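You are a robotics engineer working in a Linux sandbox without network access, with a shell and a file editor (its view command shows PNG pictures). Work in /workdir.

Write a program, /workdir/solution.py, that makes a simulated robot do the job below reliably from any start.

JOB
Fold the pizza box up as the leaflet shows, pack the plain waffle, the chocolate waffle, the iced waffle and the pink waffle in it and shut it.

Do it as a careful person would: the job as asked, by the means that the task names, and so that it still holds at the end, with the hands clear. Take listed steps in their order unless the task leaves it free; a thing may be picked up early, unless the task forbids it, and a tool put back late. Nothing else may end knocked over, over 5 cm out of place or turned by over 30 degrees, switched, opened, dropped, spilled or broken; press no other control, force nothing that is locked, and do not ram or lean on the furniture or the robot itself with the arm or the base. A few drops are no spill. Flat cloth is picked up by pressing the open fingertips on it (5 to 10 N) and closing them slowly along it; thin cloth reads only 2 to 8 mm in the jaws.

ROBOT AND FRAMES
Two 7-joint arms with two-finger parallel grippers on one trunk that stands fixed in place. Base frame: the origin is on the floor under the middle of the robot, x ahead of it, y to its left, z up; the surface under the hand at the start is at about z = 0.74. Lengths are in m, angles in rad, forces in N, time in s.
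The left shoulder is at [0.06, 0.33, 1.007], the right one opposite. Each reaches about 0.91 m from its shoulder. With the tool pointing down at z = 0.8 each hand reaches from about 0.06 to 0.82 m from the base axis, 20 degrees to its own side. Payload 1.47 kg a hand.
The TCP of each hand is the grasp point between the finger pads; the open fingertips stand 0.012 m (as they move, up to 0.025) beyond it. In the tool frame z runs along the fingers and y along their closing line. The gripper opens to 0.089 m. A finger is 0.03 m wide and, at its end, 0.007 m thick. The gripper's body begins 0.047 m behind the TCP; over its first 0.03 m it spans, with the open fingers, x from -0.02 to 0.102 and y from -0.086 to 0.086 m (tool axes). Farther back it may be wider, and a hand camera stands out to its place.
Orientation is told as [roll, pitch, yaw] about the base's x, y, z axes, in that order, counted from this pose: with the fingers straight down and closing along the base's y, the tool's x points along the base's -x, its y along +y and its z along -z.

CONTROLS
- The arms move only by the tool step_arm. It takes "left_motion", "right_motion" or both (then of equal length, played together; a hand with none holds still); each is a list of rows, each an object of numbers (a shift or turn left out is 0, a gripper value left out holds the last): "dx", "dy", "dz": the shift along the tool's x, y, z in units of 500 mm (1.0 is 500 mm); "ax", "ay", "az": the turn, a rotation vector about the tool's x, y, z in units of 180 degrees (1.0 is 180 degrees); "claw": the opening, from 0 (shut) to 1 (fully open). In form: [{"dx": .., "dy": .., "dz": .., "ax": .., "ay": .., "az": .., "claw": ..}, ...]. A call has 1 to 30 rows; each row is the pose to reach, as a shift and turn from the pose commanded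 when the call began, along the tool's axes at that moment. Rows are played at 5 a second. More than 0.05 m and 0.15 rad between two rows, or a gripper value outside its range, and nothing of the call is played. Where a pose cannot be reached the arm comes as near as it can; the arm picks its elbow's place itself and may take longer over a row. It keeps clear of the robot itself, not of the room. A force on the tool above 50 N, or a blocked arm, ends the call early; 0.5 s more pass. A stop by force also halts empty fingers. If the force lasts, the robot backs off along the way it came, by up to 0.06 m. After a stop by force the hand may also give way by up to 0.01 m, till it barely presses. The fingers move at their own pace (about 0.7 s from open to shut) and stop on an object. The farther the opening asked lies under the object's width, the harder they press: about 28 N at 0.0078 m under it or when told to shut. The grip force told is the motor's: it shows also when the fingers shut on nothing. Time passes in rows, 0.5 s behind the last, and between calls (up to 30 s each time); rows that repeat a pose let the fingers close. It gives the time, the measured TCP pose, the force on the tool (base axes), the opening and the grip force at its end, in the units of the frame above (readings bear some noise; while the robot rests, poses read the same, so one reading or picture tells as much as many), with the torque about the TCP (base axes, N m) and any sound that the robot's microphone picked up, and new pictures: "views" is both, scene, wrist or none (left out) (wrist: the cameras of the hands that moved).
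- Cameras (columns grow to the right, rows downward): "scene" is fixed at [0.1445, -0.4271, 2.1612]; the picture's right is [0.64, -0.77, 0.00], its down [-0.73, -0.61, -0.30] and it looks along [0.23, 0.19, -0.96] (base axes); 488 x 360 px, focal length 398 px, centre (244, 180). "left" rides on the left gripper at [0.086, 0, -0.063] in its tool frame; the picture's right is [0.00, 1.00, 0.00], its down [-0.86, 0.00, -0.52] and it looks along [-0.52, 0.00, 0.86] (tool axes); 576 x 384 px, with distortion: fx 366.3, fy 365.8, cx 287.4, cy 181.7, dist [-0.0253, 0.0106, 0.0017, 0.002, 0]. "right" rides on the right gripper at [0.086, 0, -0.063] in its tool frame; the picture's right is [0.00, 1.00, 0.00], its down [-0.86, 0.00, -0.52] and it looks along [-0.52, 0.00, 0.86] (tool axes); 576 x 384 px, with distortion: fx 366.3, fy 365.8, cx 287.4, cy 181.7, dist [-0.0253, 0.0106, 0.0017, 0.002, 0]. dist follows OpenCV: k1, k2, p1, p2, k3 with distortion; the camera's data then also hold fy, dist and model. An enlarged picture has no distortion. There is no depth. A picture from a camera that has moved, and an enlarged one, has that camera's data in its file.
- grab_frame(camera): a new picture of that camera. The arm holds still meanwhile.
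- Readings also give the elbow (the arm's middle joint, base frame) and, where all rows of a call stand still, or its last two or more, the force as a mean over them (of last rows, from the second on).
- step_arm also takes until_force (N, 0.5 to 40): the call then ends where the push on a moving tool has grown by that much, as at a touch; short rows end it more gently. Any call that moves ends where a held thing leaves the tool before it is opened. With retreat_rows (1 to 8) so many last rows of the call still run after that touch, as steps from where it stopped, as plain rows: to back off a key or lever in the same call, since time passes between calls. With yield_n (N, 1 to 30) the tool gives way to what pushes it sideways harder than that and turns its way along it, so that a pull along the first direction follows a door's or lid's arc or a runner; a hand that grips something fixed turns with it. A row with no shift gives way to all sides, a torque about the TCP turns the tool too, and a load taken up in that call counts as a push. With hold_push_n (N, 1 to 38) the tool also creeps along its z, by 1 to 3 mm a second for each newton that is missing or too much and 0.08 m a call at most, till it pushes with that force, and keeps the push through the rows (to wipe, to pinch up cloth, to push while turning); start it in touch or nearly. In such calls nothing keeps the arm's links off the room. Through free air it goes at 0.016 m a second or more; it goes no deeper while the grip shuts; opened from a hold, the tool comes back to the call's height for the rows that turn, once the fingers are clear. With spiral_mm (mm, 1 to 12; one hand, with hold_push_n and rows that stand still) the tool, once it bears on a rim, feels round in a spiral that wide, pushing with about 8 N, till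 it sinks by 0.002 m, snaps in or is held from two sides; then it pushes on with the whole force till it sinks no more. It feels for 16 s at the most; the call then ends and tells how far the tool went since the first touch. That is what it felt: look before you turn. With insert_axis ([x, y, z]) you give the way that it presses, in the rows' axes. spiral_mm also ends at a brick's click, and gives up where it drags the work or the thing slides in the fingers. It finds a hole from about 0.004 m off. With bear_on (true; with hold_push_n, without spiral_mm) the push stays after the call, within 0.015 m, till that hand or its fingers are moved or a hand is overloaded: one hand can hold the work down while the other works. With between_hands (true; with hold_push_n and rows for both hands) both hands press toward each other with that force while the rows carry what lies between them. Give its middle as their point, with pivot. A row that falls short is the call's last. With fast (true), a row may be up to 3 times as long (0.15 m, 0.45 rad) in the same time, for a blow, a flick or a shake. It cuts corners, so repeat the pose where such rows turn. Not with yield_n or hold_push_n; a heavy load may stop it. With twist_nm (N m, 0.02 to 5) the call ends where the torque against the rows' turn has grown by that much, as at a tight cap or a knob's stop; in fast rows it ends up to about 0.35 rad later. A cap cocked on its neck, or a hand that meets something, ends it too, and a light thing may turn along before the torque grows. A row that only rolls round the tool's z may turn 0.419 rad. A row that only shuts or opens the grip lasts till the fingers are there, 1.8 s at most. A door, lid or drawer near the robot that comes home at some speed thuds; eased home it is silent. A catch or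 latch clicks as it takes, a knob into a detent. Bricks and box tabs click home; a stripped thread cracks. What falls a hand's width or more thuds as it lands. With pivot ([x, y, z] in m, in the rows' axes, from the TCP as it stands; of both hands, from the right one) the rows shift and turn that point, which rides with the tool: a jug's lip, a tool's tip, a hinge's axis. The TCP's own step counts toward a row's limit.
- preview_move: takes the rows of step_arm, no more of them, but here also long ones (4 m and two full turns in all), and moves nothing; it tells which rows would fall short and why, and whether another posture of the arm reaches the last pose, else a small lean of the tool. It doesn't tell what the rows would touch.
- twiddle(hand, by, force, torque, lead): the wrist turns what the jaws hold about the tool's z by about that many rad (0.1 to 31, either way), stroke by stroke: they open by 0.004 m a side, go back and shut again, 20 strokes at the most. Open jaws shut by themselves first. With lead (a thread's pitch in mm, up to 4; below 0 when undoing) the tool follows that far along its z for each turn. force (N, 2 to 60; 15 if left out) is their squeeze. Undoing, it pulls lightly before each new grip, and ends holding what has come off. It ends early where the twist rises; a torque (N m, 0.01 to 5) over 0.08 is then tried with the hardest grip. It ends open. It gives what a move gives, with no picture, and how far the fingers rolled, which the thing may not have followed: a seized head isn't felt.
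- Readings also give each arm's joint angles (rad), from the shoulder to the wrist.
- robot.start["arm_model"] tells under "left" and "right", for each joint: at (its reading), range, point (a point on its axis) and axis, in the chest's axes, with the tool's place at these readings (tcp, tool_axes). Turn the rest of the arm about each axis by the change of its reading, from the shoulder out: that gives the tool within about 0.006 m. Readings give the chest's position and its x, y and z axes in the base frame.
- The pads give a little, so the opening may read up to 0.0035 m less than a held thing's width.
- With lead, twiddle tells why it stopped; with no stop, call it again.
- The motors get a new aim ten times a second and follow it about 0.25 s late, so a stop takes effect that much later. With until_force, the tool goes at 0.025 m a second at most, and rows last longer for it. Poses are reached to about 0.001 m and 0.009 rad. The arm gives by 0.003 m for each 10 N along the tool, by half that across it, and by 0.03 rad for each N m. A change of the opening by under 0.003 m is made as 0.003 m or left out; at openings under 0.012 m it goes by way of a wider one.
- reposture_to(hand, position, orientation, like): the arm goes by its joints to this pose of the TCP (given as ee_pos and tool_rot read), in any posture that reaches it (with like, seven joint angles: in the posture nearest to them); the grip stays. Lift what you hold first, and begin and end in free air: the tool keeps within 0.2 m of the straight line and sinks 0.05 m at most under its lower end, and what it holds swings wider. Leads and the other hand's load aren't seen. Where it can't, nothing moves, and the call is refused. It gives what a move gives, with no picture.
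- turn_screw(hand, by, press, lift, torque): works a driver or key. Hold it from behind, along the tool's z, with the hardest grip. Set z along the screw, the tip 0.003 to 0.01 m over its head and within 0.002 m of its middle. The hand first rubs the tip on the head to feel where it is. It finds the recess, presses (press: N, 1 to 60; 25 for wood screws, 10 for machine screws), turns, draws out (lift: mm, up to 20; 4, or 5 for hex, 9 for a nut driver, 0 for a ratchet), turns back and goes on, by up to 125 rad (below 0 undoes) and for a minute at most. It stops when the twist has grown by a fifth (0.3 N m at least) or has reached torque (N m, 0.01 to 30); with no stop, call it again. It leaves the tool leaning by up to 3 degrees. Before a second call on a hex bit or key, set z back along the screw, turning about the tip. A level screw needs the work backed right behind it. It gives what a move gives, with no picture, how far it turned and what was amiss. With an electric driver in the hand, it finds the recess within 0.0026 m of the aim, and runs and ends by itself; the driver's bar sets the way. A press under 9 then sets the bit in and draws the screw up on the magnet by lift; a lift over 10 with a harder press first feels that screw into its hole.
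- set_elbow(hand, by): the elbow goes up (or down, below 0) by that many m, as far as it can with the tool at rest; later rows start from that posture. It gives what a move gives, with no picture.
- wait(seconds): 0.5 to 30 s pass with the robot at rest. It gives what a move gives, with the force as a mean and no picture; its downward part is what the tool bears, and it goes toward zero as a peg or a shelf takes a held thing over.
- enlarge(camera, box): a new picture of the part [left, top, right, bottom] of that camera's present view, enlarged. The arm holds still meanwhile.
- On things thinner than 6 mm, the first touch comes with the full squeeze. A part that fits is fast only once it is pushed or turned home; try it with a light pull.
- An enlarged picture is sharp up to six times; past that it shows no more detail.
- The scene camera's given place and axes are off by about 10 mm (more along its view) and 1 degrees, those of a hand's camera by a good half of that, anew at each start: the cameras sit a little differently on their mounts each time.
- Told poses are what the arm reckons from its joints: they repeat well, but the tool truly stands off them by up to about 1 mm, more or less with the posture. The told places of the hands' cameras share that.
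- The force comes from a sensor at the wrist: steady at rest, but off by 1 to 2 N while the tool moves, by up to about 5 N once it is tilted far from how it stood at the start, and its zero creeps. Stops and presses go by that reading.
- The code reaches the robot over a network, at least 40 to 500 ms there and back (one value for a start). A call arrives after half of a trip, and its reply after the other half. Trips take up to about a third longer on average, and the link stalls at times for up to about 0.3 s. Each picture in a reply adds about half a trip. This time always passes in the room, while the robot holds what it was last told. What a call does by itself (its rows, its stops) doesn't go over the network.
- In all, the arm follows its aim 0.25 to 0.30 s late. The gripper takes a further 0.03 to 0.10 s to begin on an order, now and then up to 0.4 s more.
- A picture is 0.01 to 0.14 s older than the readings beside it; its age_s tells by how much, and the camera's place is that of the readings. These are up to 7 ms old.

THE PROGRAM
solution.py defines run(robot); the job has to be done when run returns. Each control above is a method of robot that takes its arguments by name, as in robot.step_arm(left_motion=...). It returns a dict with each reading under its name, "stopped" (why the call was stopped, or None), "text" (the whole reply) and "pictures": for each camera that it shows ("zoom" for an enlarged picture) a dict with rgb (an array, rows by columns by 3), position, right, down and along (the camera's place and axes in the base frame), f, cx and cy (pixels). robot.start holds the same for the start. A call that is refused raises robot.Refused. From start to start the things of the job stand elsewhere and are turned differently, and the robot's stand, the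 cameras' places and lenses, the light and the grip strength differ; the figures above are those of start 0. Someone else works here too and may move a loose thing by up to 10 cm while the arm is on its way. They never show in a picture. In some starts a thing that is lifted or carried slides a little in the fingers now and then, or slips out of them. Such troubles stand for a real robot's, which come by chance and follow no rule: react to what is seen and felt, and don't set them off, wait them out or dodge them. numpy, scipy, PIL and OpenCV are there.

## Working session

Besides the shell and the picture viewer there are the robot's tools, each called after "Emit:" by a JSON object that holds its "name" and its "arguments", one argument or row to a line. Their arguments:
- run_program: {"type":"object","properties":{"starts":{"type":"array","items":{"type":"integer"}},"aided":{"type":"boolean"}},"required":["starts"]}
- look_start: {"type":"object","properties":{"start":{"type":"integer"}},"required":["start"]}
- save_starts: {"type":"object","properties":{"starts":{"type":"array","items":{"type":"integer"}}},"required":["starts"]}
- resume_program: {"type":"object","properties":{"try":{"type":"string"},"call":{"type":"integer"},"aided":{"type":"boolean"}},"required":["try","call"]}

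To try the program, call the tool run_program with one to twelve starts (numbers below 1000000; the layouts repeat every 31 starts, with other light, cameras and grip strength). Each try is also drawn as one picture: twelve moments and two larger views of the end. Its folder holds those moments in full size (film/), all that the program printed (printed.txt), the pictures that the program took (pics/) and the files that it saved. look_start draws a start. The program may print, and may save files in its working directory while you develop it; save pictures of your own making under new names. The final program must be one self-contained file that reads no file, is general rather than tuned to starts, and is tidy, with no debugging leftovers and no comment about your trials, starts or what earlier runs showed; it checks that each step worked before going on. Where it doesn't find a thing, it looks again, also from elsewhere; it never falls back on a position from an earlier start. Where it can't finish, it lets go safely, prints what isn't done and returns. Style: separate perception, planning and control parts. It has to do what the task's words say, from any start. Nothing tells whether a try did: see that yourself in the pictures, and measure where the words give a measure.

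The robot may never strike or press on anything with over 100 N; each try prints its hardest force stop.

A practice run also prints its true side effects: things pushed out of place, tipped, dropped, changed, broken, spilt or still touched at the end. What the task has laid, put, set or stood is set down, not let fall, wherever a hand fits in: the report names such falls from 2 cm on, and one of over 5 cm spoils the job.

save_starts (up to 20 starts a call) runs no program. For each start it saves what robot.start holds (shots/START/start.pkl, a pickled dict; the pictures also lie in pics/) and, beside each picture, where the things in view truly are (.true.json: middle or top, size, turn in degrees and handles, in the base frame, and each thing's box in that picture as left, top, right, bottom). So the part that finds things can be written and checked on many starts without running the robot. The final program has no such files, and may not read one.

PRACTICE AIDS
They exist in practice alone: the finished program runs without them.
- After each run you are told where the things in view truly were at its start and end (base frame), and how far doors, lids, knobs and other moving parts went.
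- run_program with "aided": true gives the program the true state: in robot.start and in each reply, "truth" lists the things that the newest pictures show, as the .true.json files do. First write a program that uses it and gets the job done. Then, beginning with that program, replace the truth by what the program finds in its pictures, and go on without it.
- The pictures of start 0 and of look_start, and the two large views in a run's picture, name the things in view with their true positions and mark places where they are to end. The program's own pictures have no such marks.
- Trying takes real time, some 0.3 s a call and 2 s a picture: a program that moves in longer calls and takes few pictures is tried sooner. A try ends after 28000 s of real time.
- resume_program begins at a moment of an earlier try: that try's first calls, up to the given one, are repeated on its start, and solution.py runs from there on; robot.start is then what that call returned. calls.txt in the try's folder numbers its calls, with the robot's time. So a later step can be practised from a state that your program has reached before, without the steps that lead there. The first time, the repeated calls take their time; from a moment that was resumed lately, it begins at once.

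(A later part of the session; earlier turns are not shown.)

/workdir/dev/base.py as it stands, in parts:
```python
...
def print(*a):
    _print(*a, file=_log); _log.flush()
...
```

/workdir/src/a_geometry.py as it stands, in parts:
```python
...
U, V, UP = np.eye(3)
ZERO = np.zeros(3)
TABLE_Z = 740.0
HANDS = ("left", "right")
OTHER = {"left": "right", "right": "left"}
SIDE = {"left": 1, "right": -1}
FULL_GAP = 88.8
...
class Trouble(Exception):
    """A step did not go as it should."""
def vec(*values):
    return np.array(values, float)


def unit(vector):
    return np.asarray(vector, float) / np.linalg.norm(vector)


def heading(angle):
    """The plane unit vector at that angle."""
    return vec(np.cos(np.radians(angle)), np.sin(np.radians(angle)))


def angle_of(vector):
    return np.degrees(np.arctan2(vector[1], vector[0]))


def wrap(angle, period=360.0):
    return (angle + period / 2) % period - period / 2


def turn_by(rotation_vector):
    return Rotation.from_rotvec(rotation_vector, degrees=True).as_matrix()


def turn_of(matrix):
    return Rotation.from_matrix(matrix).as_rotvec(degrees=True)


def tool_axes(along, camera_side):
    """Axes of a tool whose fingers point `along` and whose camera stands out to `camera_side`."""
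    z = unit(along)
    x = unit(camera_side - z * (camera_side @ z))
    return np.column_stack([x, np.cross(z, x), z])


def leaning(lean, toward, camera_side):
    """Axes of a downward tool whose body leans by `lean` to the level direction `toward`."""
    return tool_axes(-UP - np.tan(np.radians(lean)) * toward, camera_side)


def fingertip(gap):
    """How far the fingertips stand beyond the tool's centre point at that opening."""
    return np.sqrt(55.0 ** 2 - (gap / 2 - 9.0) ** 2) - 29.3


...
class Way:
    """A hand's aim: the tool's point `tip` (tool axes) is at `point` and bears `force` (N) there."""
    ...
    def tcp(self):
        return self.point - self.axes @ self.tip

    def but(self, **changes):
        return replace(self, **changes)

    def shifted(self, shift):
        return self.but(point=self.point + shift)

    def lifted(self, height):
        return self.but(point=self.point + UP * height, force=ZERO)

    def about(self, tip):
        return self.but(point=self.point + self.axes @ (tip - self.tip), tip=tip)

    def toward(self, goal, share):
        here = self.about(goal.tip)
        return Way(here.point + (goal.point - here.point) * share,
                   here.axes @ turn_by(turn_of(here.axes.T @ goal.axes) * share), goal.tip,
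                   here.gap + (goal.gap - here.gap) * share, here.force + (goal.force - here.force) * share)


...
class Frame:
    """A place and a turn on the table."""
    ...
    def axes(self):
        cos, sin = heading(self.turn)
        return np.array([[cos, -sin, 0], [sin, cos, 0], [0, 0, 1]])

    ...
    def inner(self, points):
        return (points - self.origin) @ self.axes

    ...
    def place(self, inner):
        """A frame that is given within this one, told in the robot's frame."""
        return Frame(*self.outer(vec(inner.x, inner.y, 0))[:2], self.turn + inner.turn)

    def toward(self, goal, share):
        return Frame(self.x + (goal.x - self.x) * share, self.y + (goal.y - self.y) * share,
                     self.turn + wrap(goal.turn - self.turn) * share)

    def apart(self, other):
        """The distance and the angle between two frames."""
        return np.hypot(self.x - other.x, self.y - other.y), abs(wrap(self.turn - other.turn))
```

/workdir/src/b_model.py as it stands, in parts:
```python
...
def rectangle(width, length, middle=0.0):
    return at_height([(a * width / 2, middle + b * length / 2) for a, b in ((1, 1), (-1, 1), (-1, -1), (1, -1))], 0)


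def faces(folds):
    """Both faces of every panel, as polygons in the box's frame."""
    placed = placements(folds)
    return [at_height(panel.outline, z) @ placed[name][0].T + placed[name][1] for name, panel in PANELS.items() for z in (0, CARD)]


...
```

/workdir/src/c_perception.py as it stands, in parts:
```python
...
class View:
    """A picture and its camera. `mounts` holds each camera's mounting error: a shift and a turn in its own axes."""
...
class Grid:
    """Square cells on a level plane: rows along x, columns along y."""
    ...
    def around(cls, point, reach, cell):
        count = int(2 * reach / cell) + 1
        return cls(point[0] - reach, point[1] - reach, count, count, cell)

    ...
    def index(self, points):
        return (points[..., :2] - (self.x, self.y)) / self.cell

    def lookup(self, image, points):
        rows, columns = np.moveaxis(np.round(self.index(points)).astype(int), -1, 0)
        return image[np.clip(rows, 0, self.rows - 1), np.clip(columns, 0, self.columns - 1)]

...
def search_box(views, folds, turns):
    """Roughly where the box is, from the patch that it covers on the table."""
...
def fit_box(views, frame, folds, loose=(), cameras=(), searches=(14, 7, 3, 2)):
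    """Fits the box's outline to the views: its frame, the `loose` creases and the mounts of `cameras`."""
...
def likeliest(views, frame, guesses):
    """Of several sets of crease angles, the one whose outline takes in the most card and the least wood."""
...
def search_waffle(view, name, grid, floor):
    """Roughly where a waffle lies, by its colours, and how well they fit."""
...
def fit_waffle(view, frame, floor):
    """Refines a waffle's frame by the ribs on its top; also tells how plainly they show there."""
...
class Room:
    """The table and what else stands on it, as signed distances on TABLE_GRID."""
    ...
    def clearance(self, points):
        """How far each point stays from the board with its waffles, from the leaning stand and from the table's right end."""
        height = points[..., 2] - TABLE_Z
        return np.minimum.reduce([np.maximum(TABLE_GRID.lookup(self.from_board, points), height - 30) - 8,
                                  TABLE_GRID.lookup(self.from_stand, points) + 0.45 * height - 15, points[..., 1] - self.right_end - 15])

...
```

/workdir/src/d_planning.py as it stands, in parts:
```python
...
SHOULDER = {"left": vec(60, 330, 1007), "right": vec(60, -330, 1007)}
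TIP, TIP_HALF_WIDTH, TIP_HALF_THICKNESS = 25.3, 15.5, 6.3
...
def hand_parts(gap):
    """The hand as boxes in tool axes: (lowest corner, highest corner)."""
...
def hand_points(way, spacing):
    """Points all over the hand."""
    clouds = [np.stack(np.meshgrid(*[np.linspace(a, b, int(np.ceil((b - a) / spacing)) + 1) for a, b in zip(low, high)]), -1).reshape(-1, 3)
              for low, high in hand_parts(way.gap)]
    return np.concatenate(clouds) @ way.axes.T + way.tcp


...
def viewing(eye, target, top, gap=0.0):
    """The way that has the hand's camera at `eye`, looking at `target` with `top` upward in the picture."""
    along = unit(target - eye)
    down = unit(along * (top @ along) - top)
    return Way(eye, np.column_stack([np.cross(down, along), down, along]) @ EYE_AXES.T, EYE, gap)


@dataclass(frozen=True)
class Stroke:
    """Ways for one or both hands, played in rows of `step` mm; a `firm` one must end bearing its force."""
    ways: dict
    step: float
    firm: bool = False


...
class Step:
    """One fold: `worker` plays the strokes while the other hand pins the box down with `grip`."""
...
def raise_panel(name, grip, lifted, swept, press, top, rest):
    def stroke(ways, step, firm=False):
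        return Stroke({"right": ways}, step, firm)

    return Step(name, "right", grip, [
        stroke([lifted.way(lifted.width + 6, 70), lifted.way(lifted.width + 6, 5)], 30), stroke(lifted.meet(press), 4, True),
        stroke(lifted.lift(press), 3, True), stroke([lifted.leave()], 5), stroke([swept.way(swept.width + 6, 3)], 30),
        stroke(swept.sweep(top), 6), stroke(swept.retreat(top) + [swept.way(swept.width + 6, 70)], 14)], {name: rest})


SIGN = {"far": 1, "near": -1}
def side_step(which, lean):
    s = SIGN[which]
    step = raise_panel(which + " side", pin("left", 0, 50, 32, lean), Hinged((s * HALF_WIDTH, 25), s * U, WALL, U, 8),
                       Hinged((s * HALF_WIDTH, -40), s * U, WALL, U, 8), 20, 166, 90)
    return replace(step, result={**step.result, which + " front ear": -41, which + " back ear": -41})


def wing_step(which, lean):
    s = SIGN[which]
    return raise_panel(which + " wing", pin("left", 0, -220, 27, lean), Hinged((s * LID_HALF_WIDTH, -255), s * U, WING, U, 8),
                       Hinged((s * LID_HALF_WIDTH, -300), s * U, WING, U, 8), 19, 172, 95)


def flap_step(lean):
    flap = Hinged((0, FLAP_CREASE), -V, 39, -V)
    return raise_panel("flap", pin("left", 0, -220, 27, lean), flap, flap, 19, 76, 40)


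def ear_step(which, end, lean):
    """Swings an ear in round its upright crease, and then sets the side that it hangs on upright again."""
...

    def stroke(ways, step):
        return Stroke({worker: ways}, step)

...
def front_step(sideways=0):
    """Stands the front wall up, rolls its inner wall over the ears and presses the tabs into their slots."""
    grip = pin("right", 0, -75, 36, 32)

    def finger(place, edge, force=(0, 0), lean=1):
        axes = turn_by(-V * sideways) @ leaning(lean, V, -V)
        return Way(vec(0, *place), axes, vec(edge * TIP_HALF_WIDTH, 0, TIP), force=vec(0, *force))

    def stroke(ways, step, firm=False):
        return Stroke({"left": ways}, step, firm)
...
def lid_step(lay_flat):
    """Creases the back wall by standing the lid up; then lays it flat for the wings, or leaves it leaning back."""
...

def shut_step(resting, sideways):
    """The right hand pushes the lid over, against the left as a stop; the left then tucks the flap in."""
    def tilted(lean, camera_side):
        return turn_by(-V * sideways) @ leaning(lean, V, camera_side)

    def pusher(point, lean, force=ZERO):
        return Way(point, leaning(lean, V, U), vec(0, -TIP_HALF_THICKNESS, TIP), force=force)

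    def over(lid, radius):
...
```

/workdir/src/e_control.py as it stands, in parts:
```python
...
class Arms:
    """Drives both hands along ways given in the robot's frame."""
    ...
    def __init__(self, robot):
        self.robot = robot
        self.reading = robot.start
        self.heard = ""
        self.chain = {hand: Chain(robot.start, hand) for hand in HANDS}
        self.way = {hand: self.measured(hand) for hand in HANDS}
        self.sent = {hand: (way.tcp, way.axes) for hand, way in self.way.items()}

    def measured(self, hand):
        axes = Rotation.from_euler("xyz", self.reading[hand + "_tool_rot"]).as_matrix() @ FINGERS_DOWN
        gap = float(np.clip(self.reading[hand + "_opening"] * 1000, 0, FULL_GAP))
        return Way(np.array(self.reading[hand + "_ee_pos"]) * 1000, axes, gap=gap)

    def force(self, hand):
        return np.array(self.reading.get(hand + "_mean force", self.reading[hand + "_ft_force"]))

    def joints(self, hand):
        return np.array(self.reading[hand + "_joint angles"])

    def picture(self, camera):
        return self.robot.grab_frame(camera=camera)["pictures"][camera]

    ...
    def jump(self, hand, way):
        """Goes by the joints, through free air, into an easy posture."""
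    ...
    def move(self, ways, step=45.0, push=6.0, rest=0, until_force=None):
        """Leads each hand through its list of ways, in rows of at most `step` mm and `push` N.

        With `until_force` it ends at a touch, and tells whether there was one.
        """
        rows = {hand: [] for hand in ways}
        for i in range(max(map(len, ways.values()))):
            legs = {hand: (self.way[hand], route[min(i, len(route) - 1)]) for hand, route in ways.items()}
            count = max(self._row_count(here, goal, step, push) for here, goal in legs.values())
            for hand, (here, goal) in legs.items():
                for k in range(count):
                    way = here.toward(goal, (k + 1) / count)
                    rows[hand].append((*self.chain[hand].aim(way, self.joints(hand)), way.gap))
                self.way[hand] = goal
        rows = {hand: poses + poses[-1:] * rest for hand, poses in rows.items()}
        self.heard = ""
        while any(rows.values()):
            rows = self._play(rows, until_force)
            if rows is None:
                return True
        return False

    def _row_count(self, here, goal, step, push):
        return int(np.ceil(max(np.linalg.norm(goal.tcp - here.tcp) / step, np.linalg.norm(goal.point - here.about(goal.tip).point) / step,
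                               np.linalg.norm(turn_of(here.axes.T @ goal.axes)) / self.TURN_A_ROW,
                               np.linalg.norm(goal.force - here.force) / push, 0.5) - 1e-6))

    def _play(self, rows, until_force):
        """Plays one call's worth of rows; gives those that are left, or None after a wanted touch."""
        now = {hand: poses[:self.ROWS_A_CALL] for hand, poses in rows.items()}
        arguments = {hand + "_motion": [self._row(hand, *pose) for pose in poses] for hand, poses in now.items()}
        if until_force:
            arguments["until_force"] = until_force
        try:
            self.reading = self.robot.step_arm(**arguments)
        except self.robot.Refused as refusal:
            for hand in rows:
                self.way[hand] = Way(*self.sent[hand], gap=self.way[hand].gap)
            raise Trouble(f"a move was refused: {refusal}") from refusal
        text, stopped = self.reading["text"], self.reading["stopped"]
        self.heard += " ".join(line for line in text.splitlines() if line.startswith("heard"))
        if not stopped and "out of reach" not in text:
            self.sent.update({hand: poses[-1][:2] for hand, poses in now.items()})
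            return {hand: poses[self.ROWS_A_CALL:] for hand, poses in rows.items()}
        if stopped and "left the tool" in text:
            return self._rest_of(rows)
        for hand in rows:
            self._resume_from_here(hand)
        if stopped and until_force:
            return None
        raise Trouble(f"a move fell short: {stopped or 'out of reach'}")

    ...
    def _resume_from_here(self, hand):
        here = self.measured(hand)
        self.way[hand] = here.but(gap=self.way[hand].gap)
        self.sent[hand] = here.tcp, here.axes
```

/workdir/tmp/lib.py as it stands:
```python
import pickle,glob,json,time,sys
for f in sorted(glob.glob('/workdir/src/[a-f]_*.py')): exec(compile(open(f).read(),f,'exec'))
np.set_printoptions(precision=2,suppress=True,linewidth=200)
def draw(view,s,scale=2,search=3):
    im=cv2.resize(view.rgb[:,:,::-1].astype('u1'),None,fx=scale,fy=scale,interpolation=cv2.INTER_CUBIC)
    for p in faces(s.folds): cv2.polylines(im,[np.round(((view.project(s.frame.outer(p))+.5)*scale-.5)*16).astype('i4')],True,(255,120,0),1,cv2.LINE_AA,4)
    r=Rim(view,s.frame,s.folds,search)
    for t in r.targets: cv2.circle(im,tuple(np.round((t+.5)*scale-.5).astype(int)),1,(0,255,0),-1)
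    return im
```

View /workdir/tmp/a.png

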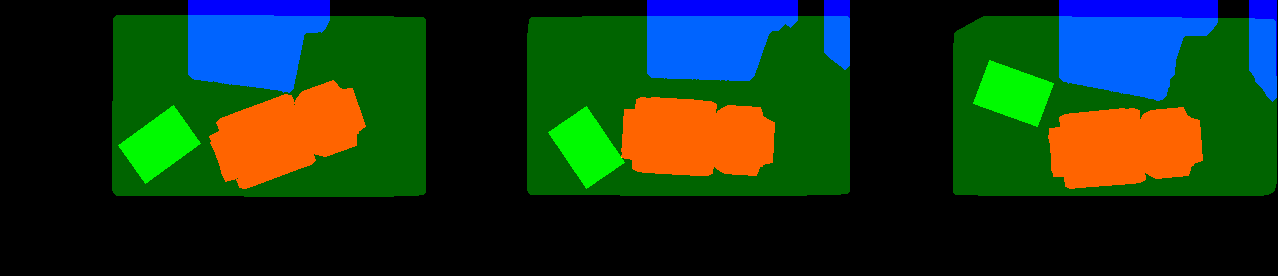

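```bash
cd /workdir && python3 - <<'E'
s=open('src/d_planning.py').read()
s=s.replace('''@dataclass(frozen=True)
class Stroke:
    """Ways for one or both hands, played in rows of `step` mm; a `firm` one must end bearing its force."""
    ways: dict
    step: float
    firm: bool = False
''','''def watching(hand, target, top, height=380.0, aside=ZERO, gap=0.0):
    """The hand's camera above `target`, or as nearly above it as the arm allows."""
    homeward = unit((SHOULDER[hand] - target) * (1, 1, 0))
    ways = [viewing(target + aside + UP * height + homeward * back, target, top, gap) for back in range(0, 500, 30)]
    return next((way for way in ways if spare_reach(hand, way.tcp, way.axes[:, 2]) > 25), ways[-1])


def resting(hand):
    return viewing(vec(400, SIDE[hand] * 440, TABLE_Z + 500), vec(560, SIDE[hand] * 320, TABLE_Z), U)


def lean_and_roll(hand, way):
    """The tool's lean as a rotation vector, and how far its camera is turned from pointing away from the shoulder."""
    across = np.cross(-UP, way.axes[:, 2])
    sine = np.linalg.norm(across)
    lean = across / max(sine, 1e-9) * np.degrees(np.arctan2(sine, -way.axes[2, 2]))
    return lean, wrap(angle_of(turn_by(-lean) @ way.axes[:, 0]) - angle_of(way.tcp - SHOULDER[hand]))


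def route(hand, here, goal, height):
    """Up to `height` over the table, across and down, with the wrist rolling the way that its stops allow."""
    start, end = (way.about(ZERO).lifted(max(0.0, TABLE_Z + height - way.tcp[2])) for way in (here, goal))
    (first_lean, first_roll), (last_lean, last_roll) = lean_and_roll(hand, start), lean_and_roll(hand, end)
    count = int(max(abs(last_roll - first_roll) / 40, np.linalg.norm(end.point - start.point) / 220)) + 1
    ways = [start]
    for share in np.arange(1, count + 1) / count:
        way = start.toward(end, share)
        camera_side = vec(*heading(angle_of(way.point - SHOULDER[hand]) + first_roll + (last_roll - first_roll) * share), 0)
        ways.append(way.but(axes=turn_by(first_lean + (last_lean - first_lean) * share) @ tool_axes(-UP, camera_side)))
    return ways + [goal]


@dataclass(frozen=True)
class Stroke:
    """Ways for one or both hands, played in rows of `step` mm."""
    ways: dict
    step: float
''')
s=s.replace("def stroke(ways, step, firm=False):","def stroke(ways, step):").replace(", step, firm)",", step)").replace(", 4, True)",", 4)").replace(", 3, True)",", 3)")
s=s.replace('def shut_step(resting, sideways):','def shut_step(lid_rest, sideways):')
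a=s.index('def shut_step'); s=s[:a]+s[a:].replace('resting','lid_rest')
s=s.rstrip()+'''


def grasp(floor, lean, flip, endwise=False):
    """The jaws round a waffle, in its own frame; the hand leans away from its camera."""
    camera_side, width = (flip * U, WAFFLE_LENGTH) if endwise else (flip * V, WAFFLE_WIDTH)
    slant = np.sin(np.radians(lean))
    return Way(camera_side * 18 * slant + UP * (floor + 3 + TIP_HALF_WIDTH * slant), leaning(lean, -camera_side, camera_side),
               vec(0, 0, fingertip(width - 4)), width)


def slots(turn):
    """Four places for waffles in the box; the two that are far from the left shoulder come first."""
    return [Frame(0, -2, turn).place(Frame(u, v, 0)) for v in (-44, 44) for u in (36.5, -36.5)]


def packing_step(turn, lean):
    ways = [slot.carry(grasp(CARD, min(lean, 15) if i > 1 else lean, -1)) for i, slot in enumerate(slots(turn))]
    return Step("packing", "left", None, [Stroke({"left": ways}, 30)], {})


# Each stage lists the forms in which it can be done, the best first.
FOLDING = [*([side_step(which, lean) for lean in (26, 35)] for which in SIGN),
           *([ear_step(which, "front", lean) for lean in (0, 12)] for which in SIGN),
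           [front_step()],
           *([ear_step(which, "back", 0)] for which in SIGN),
           [flap_step(lean) for lean in (26, 35, 45, 52)],
           [lid_step(True)],
           *([wing_step(which, lean) for lean in (26, 35, 45, 52)] for which in SIGN),
           [lid_step(False)]]
PACKING = [packing_step(turn, lean) for lean in (0, 15, 30) for turn in (0, 90)]
SHUTTING = [shut_step(28, sideways) for sideways in (0, 10)]


def dragging(lean):
    """The right hand's open fingers pressed on the base."""
    return Way(vec(0, -10, CARD), leaning(lean, -U, U), vec(-np.sign(lean) * TIP_HALF_WIDTH, 0, fingertip(FULL_GAP)), FULL_GAP, UP * 20)


class Stands:
    """Many frames at once, in which the box could stand."""

    def __init__(self, frames):
        self.frames = frames
        self.origins = np.array([frame.origin for frame in frames])[:, None]
        self.axes = np.array([frame.axes.T for frame in frames])

    def outer(self, points):
        return np.asarray(points) @ self.axes + self.origins

    def spare_reach(self, hand, ways):
        return spare_reach(hand, self.outer([way.tcp for way in ways]), np.array([way.axes[:, 2] for way in ways]) @ self.axes).min(axis=1)


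def rim_points(folds):
    return np.concatenate([np.linspace(start, end, 8) for polygon in faces(folds)[::2] for start, end in zip(polygon, np.roll(polygon, 1, axis=0))])


def lowest_points(points):
    """The lowest point in each small column, leaving out those over the middle of the box."""
    points = points[(np.abs(points[:, 0]) > 90) | (points[:, 1] > 95) | (points[:, 1] < -340)]
    points = points[np.argsort(points[:, 2])]
    return points[np.unique(np.round(points[:, :2] / 15), axis=0, return_index=True)[1]]


class Arranger:
    """Chooses the form of each step and where the box should stand for it, with as few drags as will do."""
    DRAG_COST = 3.0

    def __init__(self, room, stages):
        self.room, self.stages = room, stages
        self.folds = list(itertools.accumulate((forms[0].result for forms in stages), lambda a, b: {**a, **b}, initial={}))
        near = TABLE_GRID.points()[room.within_table > 0][:, 0].min()
        self.stands = Stands([Frame(*values) for values in itertools.product(
            np.arange(near + 85, near + 330, 16), np.arange(-420, 180, 20), np.arange(-35, 36, 7))])
        self.prospects = self._prospects(self.stands, 0)

    def margins(self, step, folds, stands):
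        """By how much the step keeps within reach, clear of the room and on the table, at each stand."""
        ways = {hand: [way for stroke in step.strokes for way in stroke.ways.get(hand, ())] for hand in HANDS}
        ways[OTHER[step.worker]] += [step.grip] if step.grip else []
        every = ways["left"] + ways["right"]
        swept = lowest_points(np.concatenate([rim_points(folds)] + [hand_points(way, 200) for way in every]))
        borne = [ZERO, -95 * V, step.grip.point if step.grip else ZERO]
        low = [ZERO] + [way.point for way in every if way.point[2] < 1]
        return np.min([stands.spare_reach(hand, ways[hand]) - 10 for hand in HANDS if ways[hand]] + [
            self.room.clearance(stands.outer(swept)).min(axis=1),
            (TABLE_GRID.lookup(self.room.within_table, stands.outer(borne)) - (75, 35, 25)).min(axis=1),
            np.abs(TABLE_GRID.lookup(self.room.within_table, stands.outer(low))).min(axis=1) * 2 - 8], axis=0)

    def _costs(self, stage, stands):
        margins = np.array([self.margins(step, self.folds[stage], stands) for step in self.stages[stage]])
        return np.clip(15 - margins, 0, None) / 10 + np.clip(-margins, 0, None) + 0.3 * np.arange(len(margins))[:, None]

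    def _prospects(self, stands, first, known=None):
        """For each stage, the least cost of it and all later ones if the box stands so when it begins."""
        prospects = {len(self.stages): np.zeros(len(stands.frames))}
        for stage in reversed(range(first, len(self.stages))):
            elsewhere = (known or prospects)[stage + 1].min() + self.DRAG_COST
            prospects[stage] = self._costs(stage, stands).min(axis=0) + np.minimum(prospects[stage + 1], elsewhere)
        return prospects

    def form(self, stage, frame):
        return self.stages[stage][int(np.argmin(self._costs(stage, Stands([frame]))))]

    def drag(self, stage, frame, folds):
        """The right hand's ways that bring the box to a better stand, or None if it stands well enough."""
        staying = self._prospects(Stands([frame]), stage, self.prospects)[stage][0]
        costs = self.prospects[stage] + self.DRAG_COST + [np.dot(frame.apart(goal), (0.003, 0.01)) for goal in self.stands.frames]
        outline = lowest_points(rim_points(folds))
        for i in np.argsort(costs)[:400]:
            if costs[i] >= staying:
                break
            path = Stands([frame.toward(self.stands.frames[i], share) for share in np.linspace(0, 1, 9)])
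            clearances = self.room.clearance(path.outer(outline)).min(axis=1)
            grips = [grip for grip in map(dragging, (0, 18, -18)) if path.spare_reach("right", [grip]).min() > 12]
            if grips and clearances.min() >= min(clearances[0], clearances[-1], 0) - 3:
                return [stand.carry(grips[0]) for stand in path.frames]
        return None


@dataclass(frozen=True)
class Waffle:
    frame: Frame
    floor: float


@dataclass(frozen=True)
class Carry:
    """How to take a waffle (see grasp), and where to set it down."""
    lean: float
    flip: int
    endwise: bool
    goal: Waffle


class Packer:
    """Chooses how the left hand takes each waffle and where it puts it."""
    APPROACH, RELEASE = 14.0, 6.0

    def __init__(self, room, box, waffles):
        self.room, self.box, self.waffles = room, box, waffles

    def headroom(self, points, name):
        """How far the points keep from the box's walls, its lid and the other waffles."""
        blocks = [(self.box.place(Frame(u, v, 0)), half) for u, v, half in (
            (101.5, 0, (2, 107, 50)), (-101.5, 0, (2, 107, 50)), (0, 103, (102, 5, 51)), (0, -104, (102, 2, 50)), (0, -250, (102, 110, 150)))]
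        blocks += [(waffle.frame, (WAFFLE_WIDTH / 2, WAFFLE_LENGTH / 2, waffle.floor + WAFFLE_HEIGHT))
                   for other, waffle in self.waffles.items() if other != name]
        return min((np.abs(frame.inner(points)) - half).max(axis=1).min() for frame, half in blocks)

    def strain(self, name, waffle, lean, flip, endwise, spread):
        """The cost of that grasp at that place, with the jaws `spread` wider; infinite where it can't be done."""
        way = waffle.frame.carry(grasp(waffle.floor, lean, flip, endwise))
        reach = min(spare_reach("left", way.tcp + UP * height, way.axes[:, 2]) for height in (0, 80))
        roll = abs(lean_and_roll("left", way)[1])
        if reach < 4 or roll > 125:
            return np.inf
        points = hand_points(way.but(gap=min(way.gap + spread, FULL_GAP)), 13)
        points = points[points[:, 2] < TABLE_Z + 260]
        room = min(self.headroom(points, name), (TABLE_GRID.lookup(self.room.from_stand, points) + 0.45 * (points[:, 2] - TABLE_Z)).min() - 10)
        return lean / 30 + max(0, roll - 90) / 30 + max(0, 15 - reach) / 10 + max(0, 2 - room) ** 2 if room > -2.5 else np.inf

    def takes(self, name, leans, endwise):
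        """The ways in which that waffle can be taken: (cost, lean, flip)."""
        options = [(self.strain(name, self.waffles[name], lean, flip, endwise, self.APPROACH), lean, flip) for lean in leans for flip in (1, -1)]
        return sorted(option for option in options if option[0] < np.inf)

    def plan(self, names, free):
        """The carry for the first of the waffles, with the `free` slots (box frame) shared out best among them all."""
        goals, leans = [Waffle(self.box.place(slot), CARD) for slot in free], (0, 10, 20, 30)
        puts = [{lean: self.strain(names[0], goal, lean, -1, False, self.RELEASE) for lean in leans} for goal in goals]
        table = []
        for name in names:
            takes = self.takes(name, leans, False)
            table.append([min([(cost + put[lean], Carry(lean, flip, False, goal)) for cost, lean, flip in takes]
                              + [(min(20 + min(put.values()), 100), None)], key=lambda option: option[0]) for goal, put in zip(goals, puts)])
        order = min(itertools.permutations(range(len(goals))), key=lambda order: sum(row[i][0] for row, i in zip(table, order)))
        return min(sum(row[i][0] for row, i in zip(table, order)), 1000), table[0][order[0]][1]

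    def relay(self, name):
        """A carry to a free spot on the table, from where the waffle can be taken in any way."""
        takes = sorted((cost + 2 * endwise, lean, flip, endwise) for endwise in (False, True)
                       for cost, lean, flip in self.takes(name, (0, 10, 20, 30, 38, 45), endwise))
        if not takes:
            raise Trouble(f"the hand can't get at the {name} waffle")
        _, lean, flip, endwise = takes[0]
        room, start = self.room, self.waffles[name].frame.origin
        spots = TABLE_GRID.points()[::6, ::6][np.minimum.reduce([room.within_table, room.from_board, room.from_stand])[::6, ::6] > 65]
        for spot in sorted(spots, key=lambda spot: np.linalg.norm(spot - start)):
            outward = spot - SHOULDER["left"]
            if not 300 < np.linalg.norm(outward[:2]) < 660 or self.headroom(spot[None], name) < 90 or np.abs(self.box.inner(spot)).max() < 110:
                continue
            goal = Waffle(Frame(*spot[:2], angle_of(outward) + (180 if endwise else 90)), 0.0)
            if (self.strain(name, goal, lean, -1, endwise, self.APPROACH) < np.inf
                    and min(self.strain(name, goal, 0, flip, False, self.APPROACH) for flip in (1, -1)) < 1):
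                return Carry(lean, flip, endwise, goal)
        raise Trouble(f"there is no free spot for the {name} waffle")


'''
open('src/d_planning.py','w').write(s)

s=open('src/e_control.py').read()
s=s.replace('''        self.heard = ""
        while any''','''        while any''')
s=s.replace('''        if not stopped and "out of reach" not in text:''','''        shortfalls = np.array(re.findall(r"short by ([\\d.]+) m and ([\\d.]+) rad", text), float).reshape(-1, 2)
        if not stopped and np.all(shortfalls < (0.004, 0.03)):''')
s=s.replace('''    def _row_count(''','''    def travel(self, goals, height):
        """Takes hands through free air, at least `height` over the table."""
        try:
            self.move({hand: route(hand, self.way[hand], goal, height) for hand, goal in goals.items()})
        except Trouble:
            if self.reading["stopped"]:
                raise
            self.move({hand: route(hand, self.way[hand], goal, 0) for hand, goal in goals.items()})
        for hand in goals:
            here, (tcp, axes) = self.measured(hand), self.sent[hand]
            if np.linalg.norm(here.tcp - tcp) > 2 or np.linalg.norm(turn_of(here.axes.T @ axes)) > 1:
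                self._resume_from_here(hand)

    def _row_count(''')
open('src/e_control.py','w').write(s)
E
cat > src/f_job.py <<'E'
# ============================================================================= job

class Job:
    """Folds, packs and shuts the box, looking before and after every step."""
    ATTEMPTS = 4
    BRACE = 0.65
    HOVER = 70.0

    def __init__(self, robot):
        self.arms = Arms(robot)
        self.mounts = {camera: np.zeros(6) for camera in (*HANDS, "scene")}
        self.start_views = [View(camera, picture, self.mounts) for camera, picture in robot.start["pictures"].items()]
        self.folds, self.waffles = {}, {}
        self.box = self.room = self.arranger = None

    # ---- looking

    def view(self, camera):
        return View(camera, self.arms.picture(camera), self.mounts)

    def travel(self, **goals):
        self.arms.travel(goals, max(polygon[:, 2].max() for polygon in faces(self.folds)) + 60)

    def survey(self):
        """Finds the blank, calibrates the cameras on it and maps the table."""
        views = self.start_views
        for hand in ("right", "left"):
            self.arms.jump(hand, resting(hand))
        views.append(self.view("scene"))
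        for left, right in (((420, 150), (420, -420)), ((720, 150), (720, -330)), ((600, 330), (560, -680))):
            self.travel(left=viewing(vec(480, 200, TABLE_Z + 520), vec(*left, TABLE_Z), U),
                        right=viewing(vec(480, -380, TABLE_Z + 520), vec(*right, TABLE_Z), U))
            views += [self.view(hand) for hand in HANDS]
        views.append(self.view("scene"))
        self.travel(**{hand: resting(hand) for hand in HANDS})
        middle = search_box(views[3:], {}, range(-48, 49, 4))[0].outer(vec(0, -30, 0))
        for hand in HANDS:
            bearing = angle_of(middle - SHOULDER[hand])
            for roll, height in ((-70, 400), (0, 280), (70, 400)):
                self.travel(**{hand: watching(hand, middle, vec(*heading(bearing + roll), 0), height)})
                views.append(self.view(hand))
            self.travel(**{hand: resting(hand)})
        views.append(self.view("scene"))
        sighting = fit_box(views, search_box(views[-7:], {}, range(-48, 49, 4))[0], {}, (), tuple(self.mounts), (16, 10, 5, 3, 2))
        if sighting.agreement < 0.4:
            raise Trouble("the blank wasn't found")
        self.box, self.room = sighting.frame, Room(views, sighting)
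        self.arranger = Arranger(self.room, [*FOLDING, PACKING, SHUTTING])

    def locate(self, views):
        """Fits the box anew, and searches the table for it if it isn't where it was."""
        sighting = fit_box(views, self.box, self.folds, tuple(self.folds))
        if sighting.agreement < 0.35:
            found = search_box(views + [self.view("scene")], self.folds, self.box.turn + np.arange(-48, 49, 4))[0]
            sighting = max(sighting, fit_box(views, found, self.folds, tuple(self.folds)), key=lambda seen: seen.agreement)
        if sighting.agreement < 0.2:
            raise Trouble("the box isn't to be seen")
        moved = self.box.apart(sighting.frame)[0]
        self.box = sighting.frame
        return moved

    def overlooking(self, hand, v):
        """The hand's camera over the box, on its own side of `v`."""
        return watching(hand, self.box.outer(vec(-10, v + SIDE[hand] * 60, 0)), self.box.axes @ U, aside=self.box.axes @ V * SIDE[hand] * 80)

    # ---- placing and folding the box

    def press(self, hand, grip):
        """Comes down from hovering, feeling for anything in the way, and presses."""
        if self.arms.move({hand: [grip.lifted(4)]}, 10, until_force=4):
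            raise Trouble("something is in the way of the hand")
        self.arms.move({hand: [grip.lifted(0), grip]}, 4)

    def release(self, *hands):
        self.arms.move({hand: [self.arms.way[hand].lifted(0), self.arms.way[hand].lifted(5)] for hand in hands}, 5)
        self.arms.move({hand: [self.arms.way[hand].lifted(self.HOVER)] for hand in hands}, 30)

    def arrange(self, stage):
        """Slides the box to where the coming steps have room."""
        for _ in range(self.ATTEMPTS):
            ways = self.arranger.drag(stage, self.box, self.folds)
            if not ways:
                return
            self.travel(left=resting("left"), right=ways[0].lifted(self.HOVER))
            self.press("right", ways[0])
            friction = -0.3 * ways[0].force[2] * unit(ways[-1].point - ways[0].point + UP * 5) * (1, 1, 0)
            self.arms.move({"right": [way.but(force=way.force + friction) for way in ways[1:]] + ways[-1:]}, 12)
            self.box = self.box.place(Frame(0, 0, 0))
            grip = dragging(0)
            turn = angle_of(ways[-1].axes[:, 1]) - angle_of(grip.axes[:, 1])
            self.box = Frame(*(ways[-1].point - Frame(0, 0, turn).axes @ grip.point)[:2], wrap(turn))
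            self.release("right")
            self.travel(right=self.overlooking("right", 0))
            self.locate([self.view("right")])

    def pin_down(self, step):
        """Brings the worker's camera over the box and has the other hand press the box on the table."""
        worker, holder = step.worker, OTHER[step.worker]
        self.travel(**{worker: self.overlooking(worker, step.grip.point[1]), holder: self.box.carry(step.grip).lifted(self.HOVER)})
        if self.locate([self.view(worker)]) > 12:
            raise Trouble("the box has been moved")
        grip = self.box.carry(step.grip)
        self.press(holder, grip)
        self.locate([self.view(worker)])
        return grip

    def play(self, step, grip=None):
        """Plays a step's strokes; a hand that holds the box braces against the other's push."""
        started = set()
        for stroke in step.strokes:
            ways = {hand: [self.box.carry(way) for way in own] for hand, own in stroke.ways.items()}
            for hand in set(ways) - started:
                self.travel(**{hand: ways[hand][0]})
                started.add(hand)
            pushes = [way.force * (1, 1, 0) for own in ways.values() for way in own]
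            if grip:
                ways[OTHER[step.worker]] = [grip.but(force=grip.force - self.BRACE * push) for push in pushes]
            self.arms.move(ways, stroke.step, push=3, rest=int(np.any(pushes)))

    def took(self, step, views):
        """Tells whether the creases now stand as the step should leave them."""
        name, wanted = next(iter(step.result.items()))
        done = {**self.folds, **step.result}
        self.folds, before = done, self.folds
        self.locate(views)
        guesses = [{**done, name: angle} for angle in sorted(range(-45, 136, 5), key=lambda angle: abs(angle - wanted))]
        angle = likeliest(views, self.box, guesses)[name]
        self.angle = angle
        if step.name == "front wall" and "click" not in self.arms.heard or abs(angle - wanted) > 30:
            self.folds = before
            return False
        return True

    def fold(self, stage):
        for _ in range(self.ATTEMPTS):
            step = self.stages(stage)[0]
            try:
                self.arrange(stage)
                step = self.arranger.form(stage, self.box)
                grip = self.pin_down(step)
                self.arms.heard = ""
                self.play(step, grip)
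                self.release(OTHER[step.worker])
                self.travel(**{step.worker: self.overlooking(step.worker, step.grip.point[1])})
                if self.took(step, [self.view(step.worker)]):
                    return
            except Trouble as trouble:
                self.recover(trouble)
        raise Trouble(f"the {step.name} won't fold")

    def stages(self, stage):
        return self.arranger.stages[stage]

    def let_go(self):
        """Takes the load off both hands, opens them and lifts them clear."""
        for hand in HANDS:
            way = self.arms.way[hand]
            if way.point[2] < TABLE_Z + 300:
                opened = way.lifted(2).but(gap=min(max(way.gap + 14, 30), FULL_GAP))
                self.arms.move({hand: [way.lifted(2), opened, opened, opened, opened.lifted(self.HOVER)]}, 15)
        self.travel(**{hand: resting(hand) for hand in HANDS})

    def recover(self, trouble):
        print(f"trying again: {trouble}")
        self.let_go()
        self.travel(right=self.overlooking("right", -30))
        self.locate([self.view("right")])

    # ---- packing and shutting

    def floor_at(self, frame):
        if np.abs(self.box.inner(frame.origin)).max() < HALF_WIDTH:
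            return CARD
        return BOARD_HEIGHT if TABLE_GRID.lookup(self.room.from_board, frame.origin) < 0 else 0.0

    def spot(self, name, view, near, reach, floor=None):
        """The waffle, if the view shows it lying within `reach` of `near`."""
        frame, colours = search_waffle(view, name, Grid.around(near, reach + 60, 3.0), CARD if floor is None else floor)
        floor = self.floor_at(frame) if floor is None else floor
        frame, ribs = fit_waffle(view, frame, floor)
        self.scores = colours, ribs
        return Waffle(frame, floor) if colours > 0.5 and ribs > 0.8 else None

    def look_over(self, point):
        top = unit((point - SHOULDER["left"]) * (1, 1, 0))
        self.travel(left=watching("left", point - top * 30, top, 330, gap=FULL_GAP))
        return self.view("left")

    def find(self, names):
        """Looks for the waffles where they were last seen, then over the board, the box and the table between."""
        board, box = self.room.board.origin, self.box.origin
        last = [self.waffles[name].frame.origin for name in names[:1] if name in self.waffles]
        missing = list(names)
        for point in last + [board, box, (board + box) / 2, board - U * 200, board + V * 150, board + U * 120]:
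            view = self.look_over(point)
            for name in list(missing):
                waffle = self.spot(name, view, point, 220)
                if waffle:
                    self.waffles[name] = waffle
                    missing.remove(name)
            if not missing:
                return
        raise Trouble(f"the {missing[0]} waffle isn't to be seen")

    def take(self, name, carry):
        """Grips the waffle softly and lifts it; gives the grip in the waffle's frame."""
        waffle = self.waffles[name]
        grip = grasp(waffle.floor, carry.lean, carry.flip, carry.endwise)
        opened = grip.but(gap=min(grip.gap + Packer.APPROACH, FULL_GAP))
        self.travel(left=waffle.frame.carry(opened).lifted(self.HOVER).but(gap=FULL_GAP))
        seen = self.spot(name, self.view("left"), waffle.frame.origin, 30)
        if not seen or seen.frame.apart(waffle.frame)[0] > 12:
            raise Trouble(f"the {name} waffle has been moved")
        frame = replace(seen.frame, turn=waffle.frame.turn + wrap(seen.frame.turn - waffle.frame.turn, 180))
        self.arms.move({"left": [frame.carry(opened).lifted(28)]}, 20)
        if self.arms.move({"left": [frame.carry(opened)]}, 4, until_force=3):
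            raise Trouble(f"a finger met something beside the {name} waffle")
        for squeeze in (5, 8.2):
            held = frame.carry(grip).but(gap=grip.gap - squeeze)
            self.arms.move({"left": [held]}, rest=2)
            if self.arms.squeeze("left") > 1.5:
                break
        self.arms.move({"left": [held.lifted(10), held.lifted(self.HOVER - waffle.floor)]}, 12)
        self.check_held(name)
        return held.gap

    def check_held(self, name):
        if self.arms.squeeze("left") < 0.5:
            raise Trouble(f"the {name} waffle isn't in the fingers")

    def put(self, name, carry, gap):
        """Carries the waffle over its goal, makes up for where it sits in the fingers and sets it down."""
        goal = carry.goal
        way = goal.frame.carry(grasp(goal.floor, carry.lean, -1, carry.endwise)).but(gap=gap)
        self.arms.travel({"left": way.lifted(self.HOVER)}, self.HOVER + 20)
        self.check_held(name)
        box = self.box
        if self.locate([self.view("right")]) > 6:
            slot = Frame(*box.inner(goal.frame.origin)[:2], goal.frame.turn - box.turn)
            return self.put(name, replace(carry, goal=Waffle(self.box.place(slot), CARD) if goal.floor else goal), gap)
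        held = self.spot(name, self.view("left"), goal.frame.origin, 30, goal.floor + self.HOVER)
        if held:
            way = way.shifted(way.axes[:, 0] * (1, 1, 0) * (way.axes[:, 0] @ (goal.frame.origin - held.frame.origin)))
        self.arms.move({"left": [way.lifted(55)]}, 10)
        touched = self.arms.move({"left": [way.lifted(-1)]}, 4, until_force=2.5)
        if touched and self.arms.way["left"].about(way.tip).point[2] > way.point[2] + 14:
            self.arms.move({"left": [self.arms.way["left"].lifted(20)]}, 10)
            raise Trouble(f"the {name} waffle met something on its way down")
        opened = self.arms.way["left"].but(gap=min(grasp(0, 0, 1, carry.endwise).gap + Packer.RELEASE, FULL_GAP))
        self.arms.move({"left": [opened]}, rest=2)
        self.arms.move({"left": [opened.lifted(25), opened.lifted(self.HOVER)]}, 10)
        self.waffles[name] = goal

    def is_packed(self, name):
        waffle = self.waffles[name]
        return np.abs(self.box.inner(waffle.frame.outer(rectangle(WAFFLE_WIDTH, WAFFLE_LENGTH))) - (0, -2, 0)).max() < 90

    def pack(self):
        self.arrange(len(FOLDING))
        self.travel(right=self.overlooking("right", -110))
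        self.locate([self.view("right")])
        self.find(WAFFLES)
        turn = min((0, 90), key=lambda turn: Packer(self.room, self.box, self.waffles).plan(WAFFLES, slots(turn))[0])
        for i, name in enumerate(WAFFLES):
            for _ in range(self.ATTEMPTS + 2):
                try:
                    packer = Packer(self.room, self.box, self.waffles)
                    taken = [self.box.inner(self.waffles[other].frame.origin)[:2] for other in WAFFLES[:i]]
                    free = sorted(slots(turn), key=lambda slot: min([np.hypot(*(place - (slot.x, slot.y))) for place in taken], default=0))[i:]
                    carry = packer.plan(WAFFLES[i:], free)[1] or packer.relay(name)
                    self.put(name, carry, self.take(name, carry))
                except Trouble as trouble:
                    print(f"trying again: {trouble}")
                    self.release("left")
                self.find([name])
                if self.is_packed(name):
                    break
            else:
                raise Trouble(f"the {name} waffle isn't packed")

    def shut(self):
        stage = len(FOLDING) + 1
        self.arrange(stage)
        self.travel(left=self.overlooking("left", 0), right=self.overlooking("right", -110))
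        self.locate([self.view(hand) for hand in HANDS])
        step = self.arranger.form(stage, self.box)
        self.play(step)
        self.folds = {**self.folds, **step.result}
        self.travel(left=self.overlooking("left", 0), right=self.overlooking("right", 0))
        self.locate([self.view(hand) for hand in HANDS])


def run(robot):
    job = Job(robot)
    try:
        job.survey()
        for stage in range(len(FOLDING)):
            job.fold(stage)
        job.pack()
        job.shut()
    except Trouble as trouble:
        print(f"not done: {trouble}")
        job.let_go()
E
python3 - <<'E'
s=open('/workdir/src/e_control.py').read()
s=s.replace('''    def joints(self''','''    def squeeze(self, hand):
        return self.reading[hand + "_grasp_force"]

    def joints(self''')
open('/workdir/src/e_control.py','w').write(s)
E
cat > tmp/col2.py <<'E'
exec(open('tmp/lib.py').read())
def sdf(P,way):
    q=(P-way.tcp)@way.axes; B=hand_parts(way.gap); d=np.maximum(B[None,:,0]-q[:,None],q[:,None]-B[None,:,1])
    return (np.linalg.norm(d.clip(0),axis=2)+d.max(2).clip(None,0)).min()
folds={}
for forms in FOLDING+[SHUTTING]:
    t=''
    for st in forms:
        cur={OTHER[st.worker]:st.grip} if st.grip else {}; best=(1e9,)
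        for i,s in enumerate(st.strokes):
            for k in range(max(map(len,s.ways.values()))):
                new={**cur,**{h:w[k] for h,w in s.ways.items()}}
                if len(new)==2:
                    for sh in (.5,1):
                        a,b=[cur.get(h,new[h]).toward(new[h],sh) for h in HANDS]; best=min(best,(round(sdf(hand_points(a,14),b)),i,k))
                cur=new
        c=''
        if st.grip:
            P=np.concatenate([rim_points(f) for f in (folds,{**folds,**st.result})]); c=round(sdf(P[P[:,2]>10],st.grip)) if (P[:,2]>10).any() else ''
        t+=f' | {best} card {c}'
    print(st.name,t); folds={**folds,**st.result}
E
python3 tmp/col2.py
```

```text
far side  | (6, 2, 5) card 29 | (19, 2, 1) card 21
near side  | (10, 2, 5) card 29 | (19, 1, 2) card 21
far front ear  | (70, 1, 13) card 29 | (76, 1, 13) card 29
near front ear  | (70, 1, 13) card 29 | (81, 1, 13) card 29
front wall  | (4, 8, 3) card 28
far back ear  | (12, 1, 13) card 9
near back ear  | (12, 1, 13) card 9
flap  | (97, 5, 4) card 43 | (107, 5, 4) card 30 | (84, 5, 4) card 30 | (102, 5, 4) card 17
back wall  | (30, 2, 7) card 9
far wing  | (5, 2, 3) card 43 | (19, 2, 1) card 30 | (29, 5, 12) card 30 | (42, 5, 12) card 17
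near wing  | (6, 1, 2) card 43 | (18, 1, 2) card 30 | (15, 2, 5) card 30 | (26, 2, 5) card 17
lid  | (30, 2, 7) card 9
shut  | (44, 5, 1) card  | (42, 5, 1) card 
```

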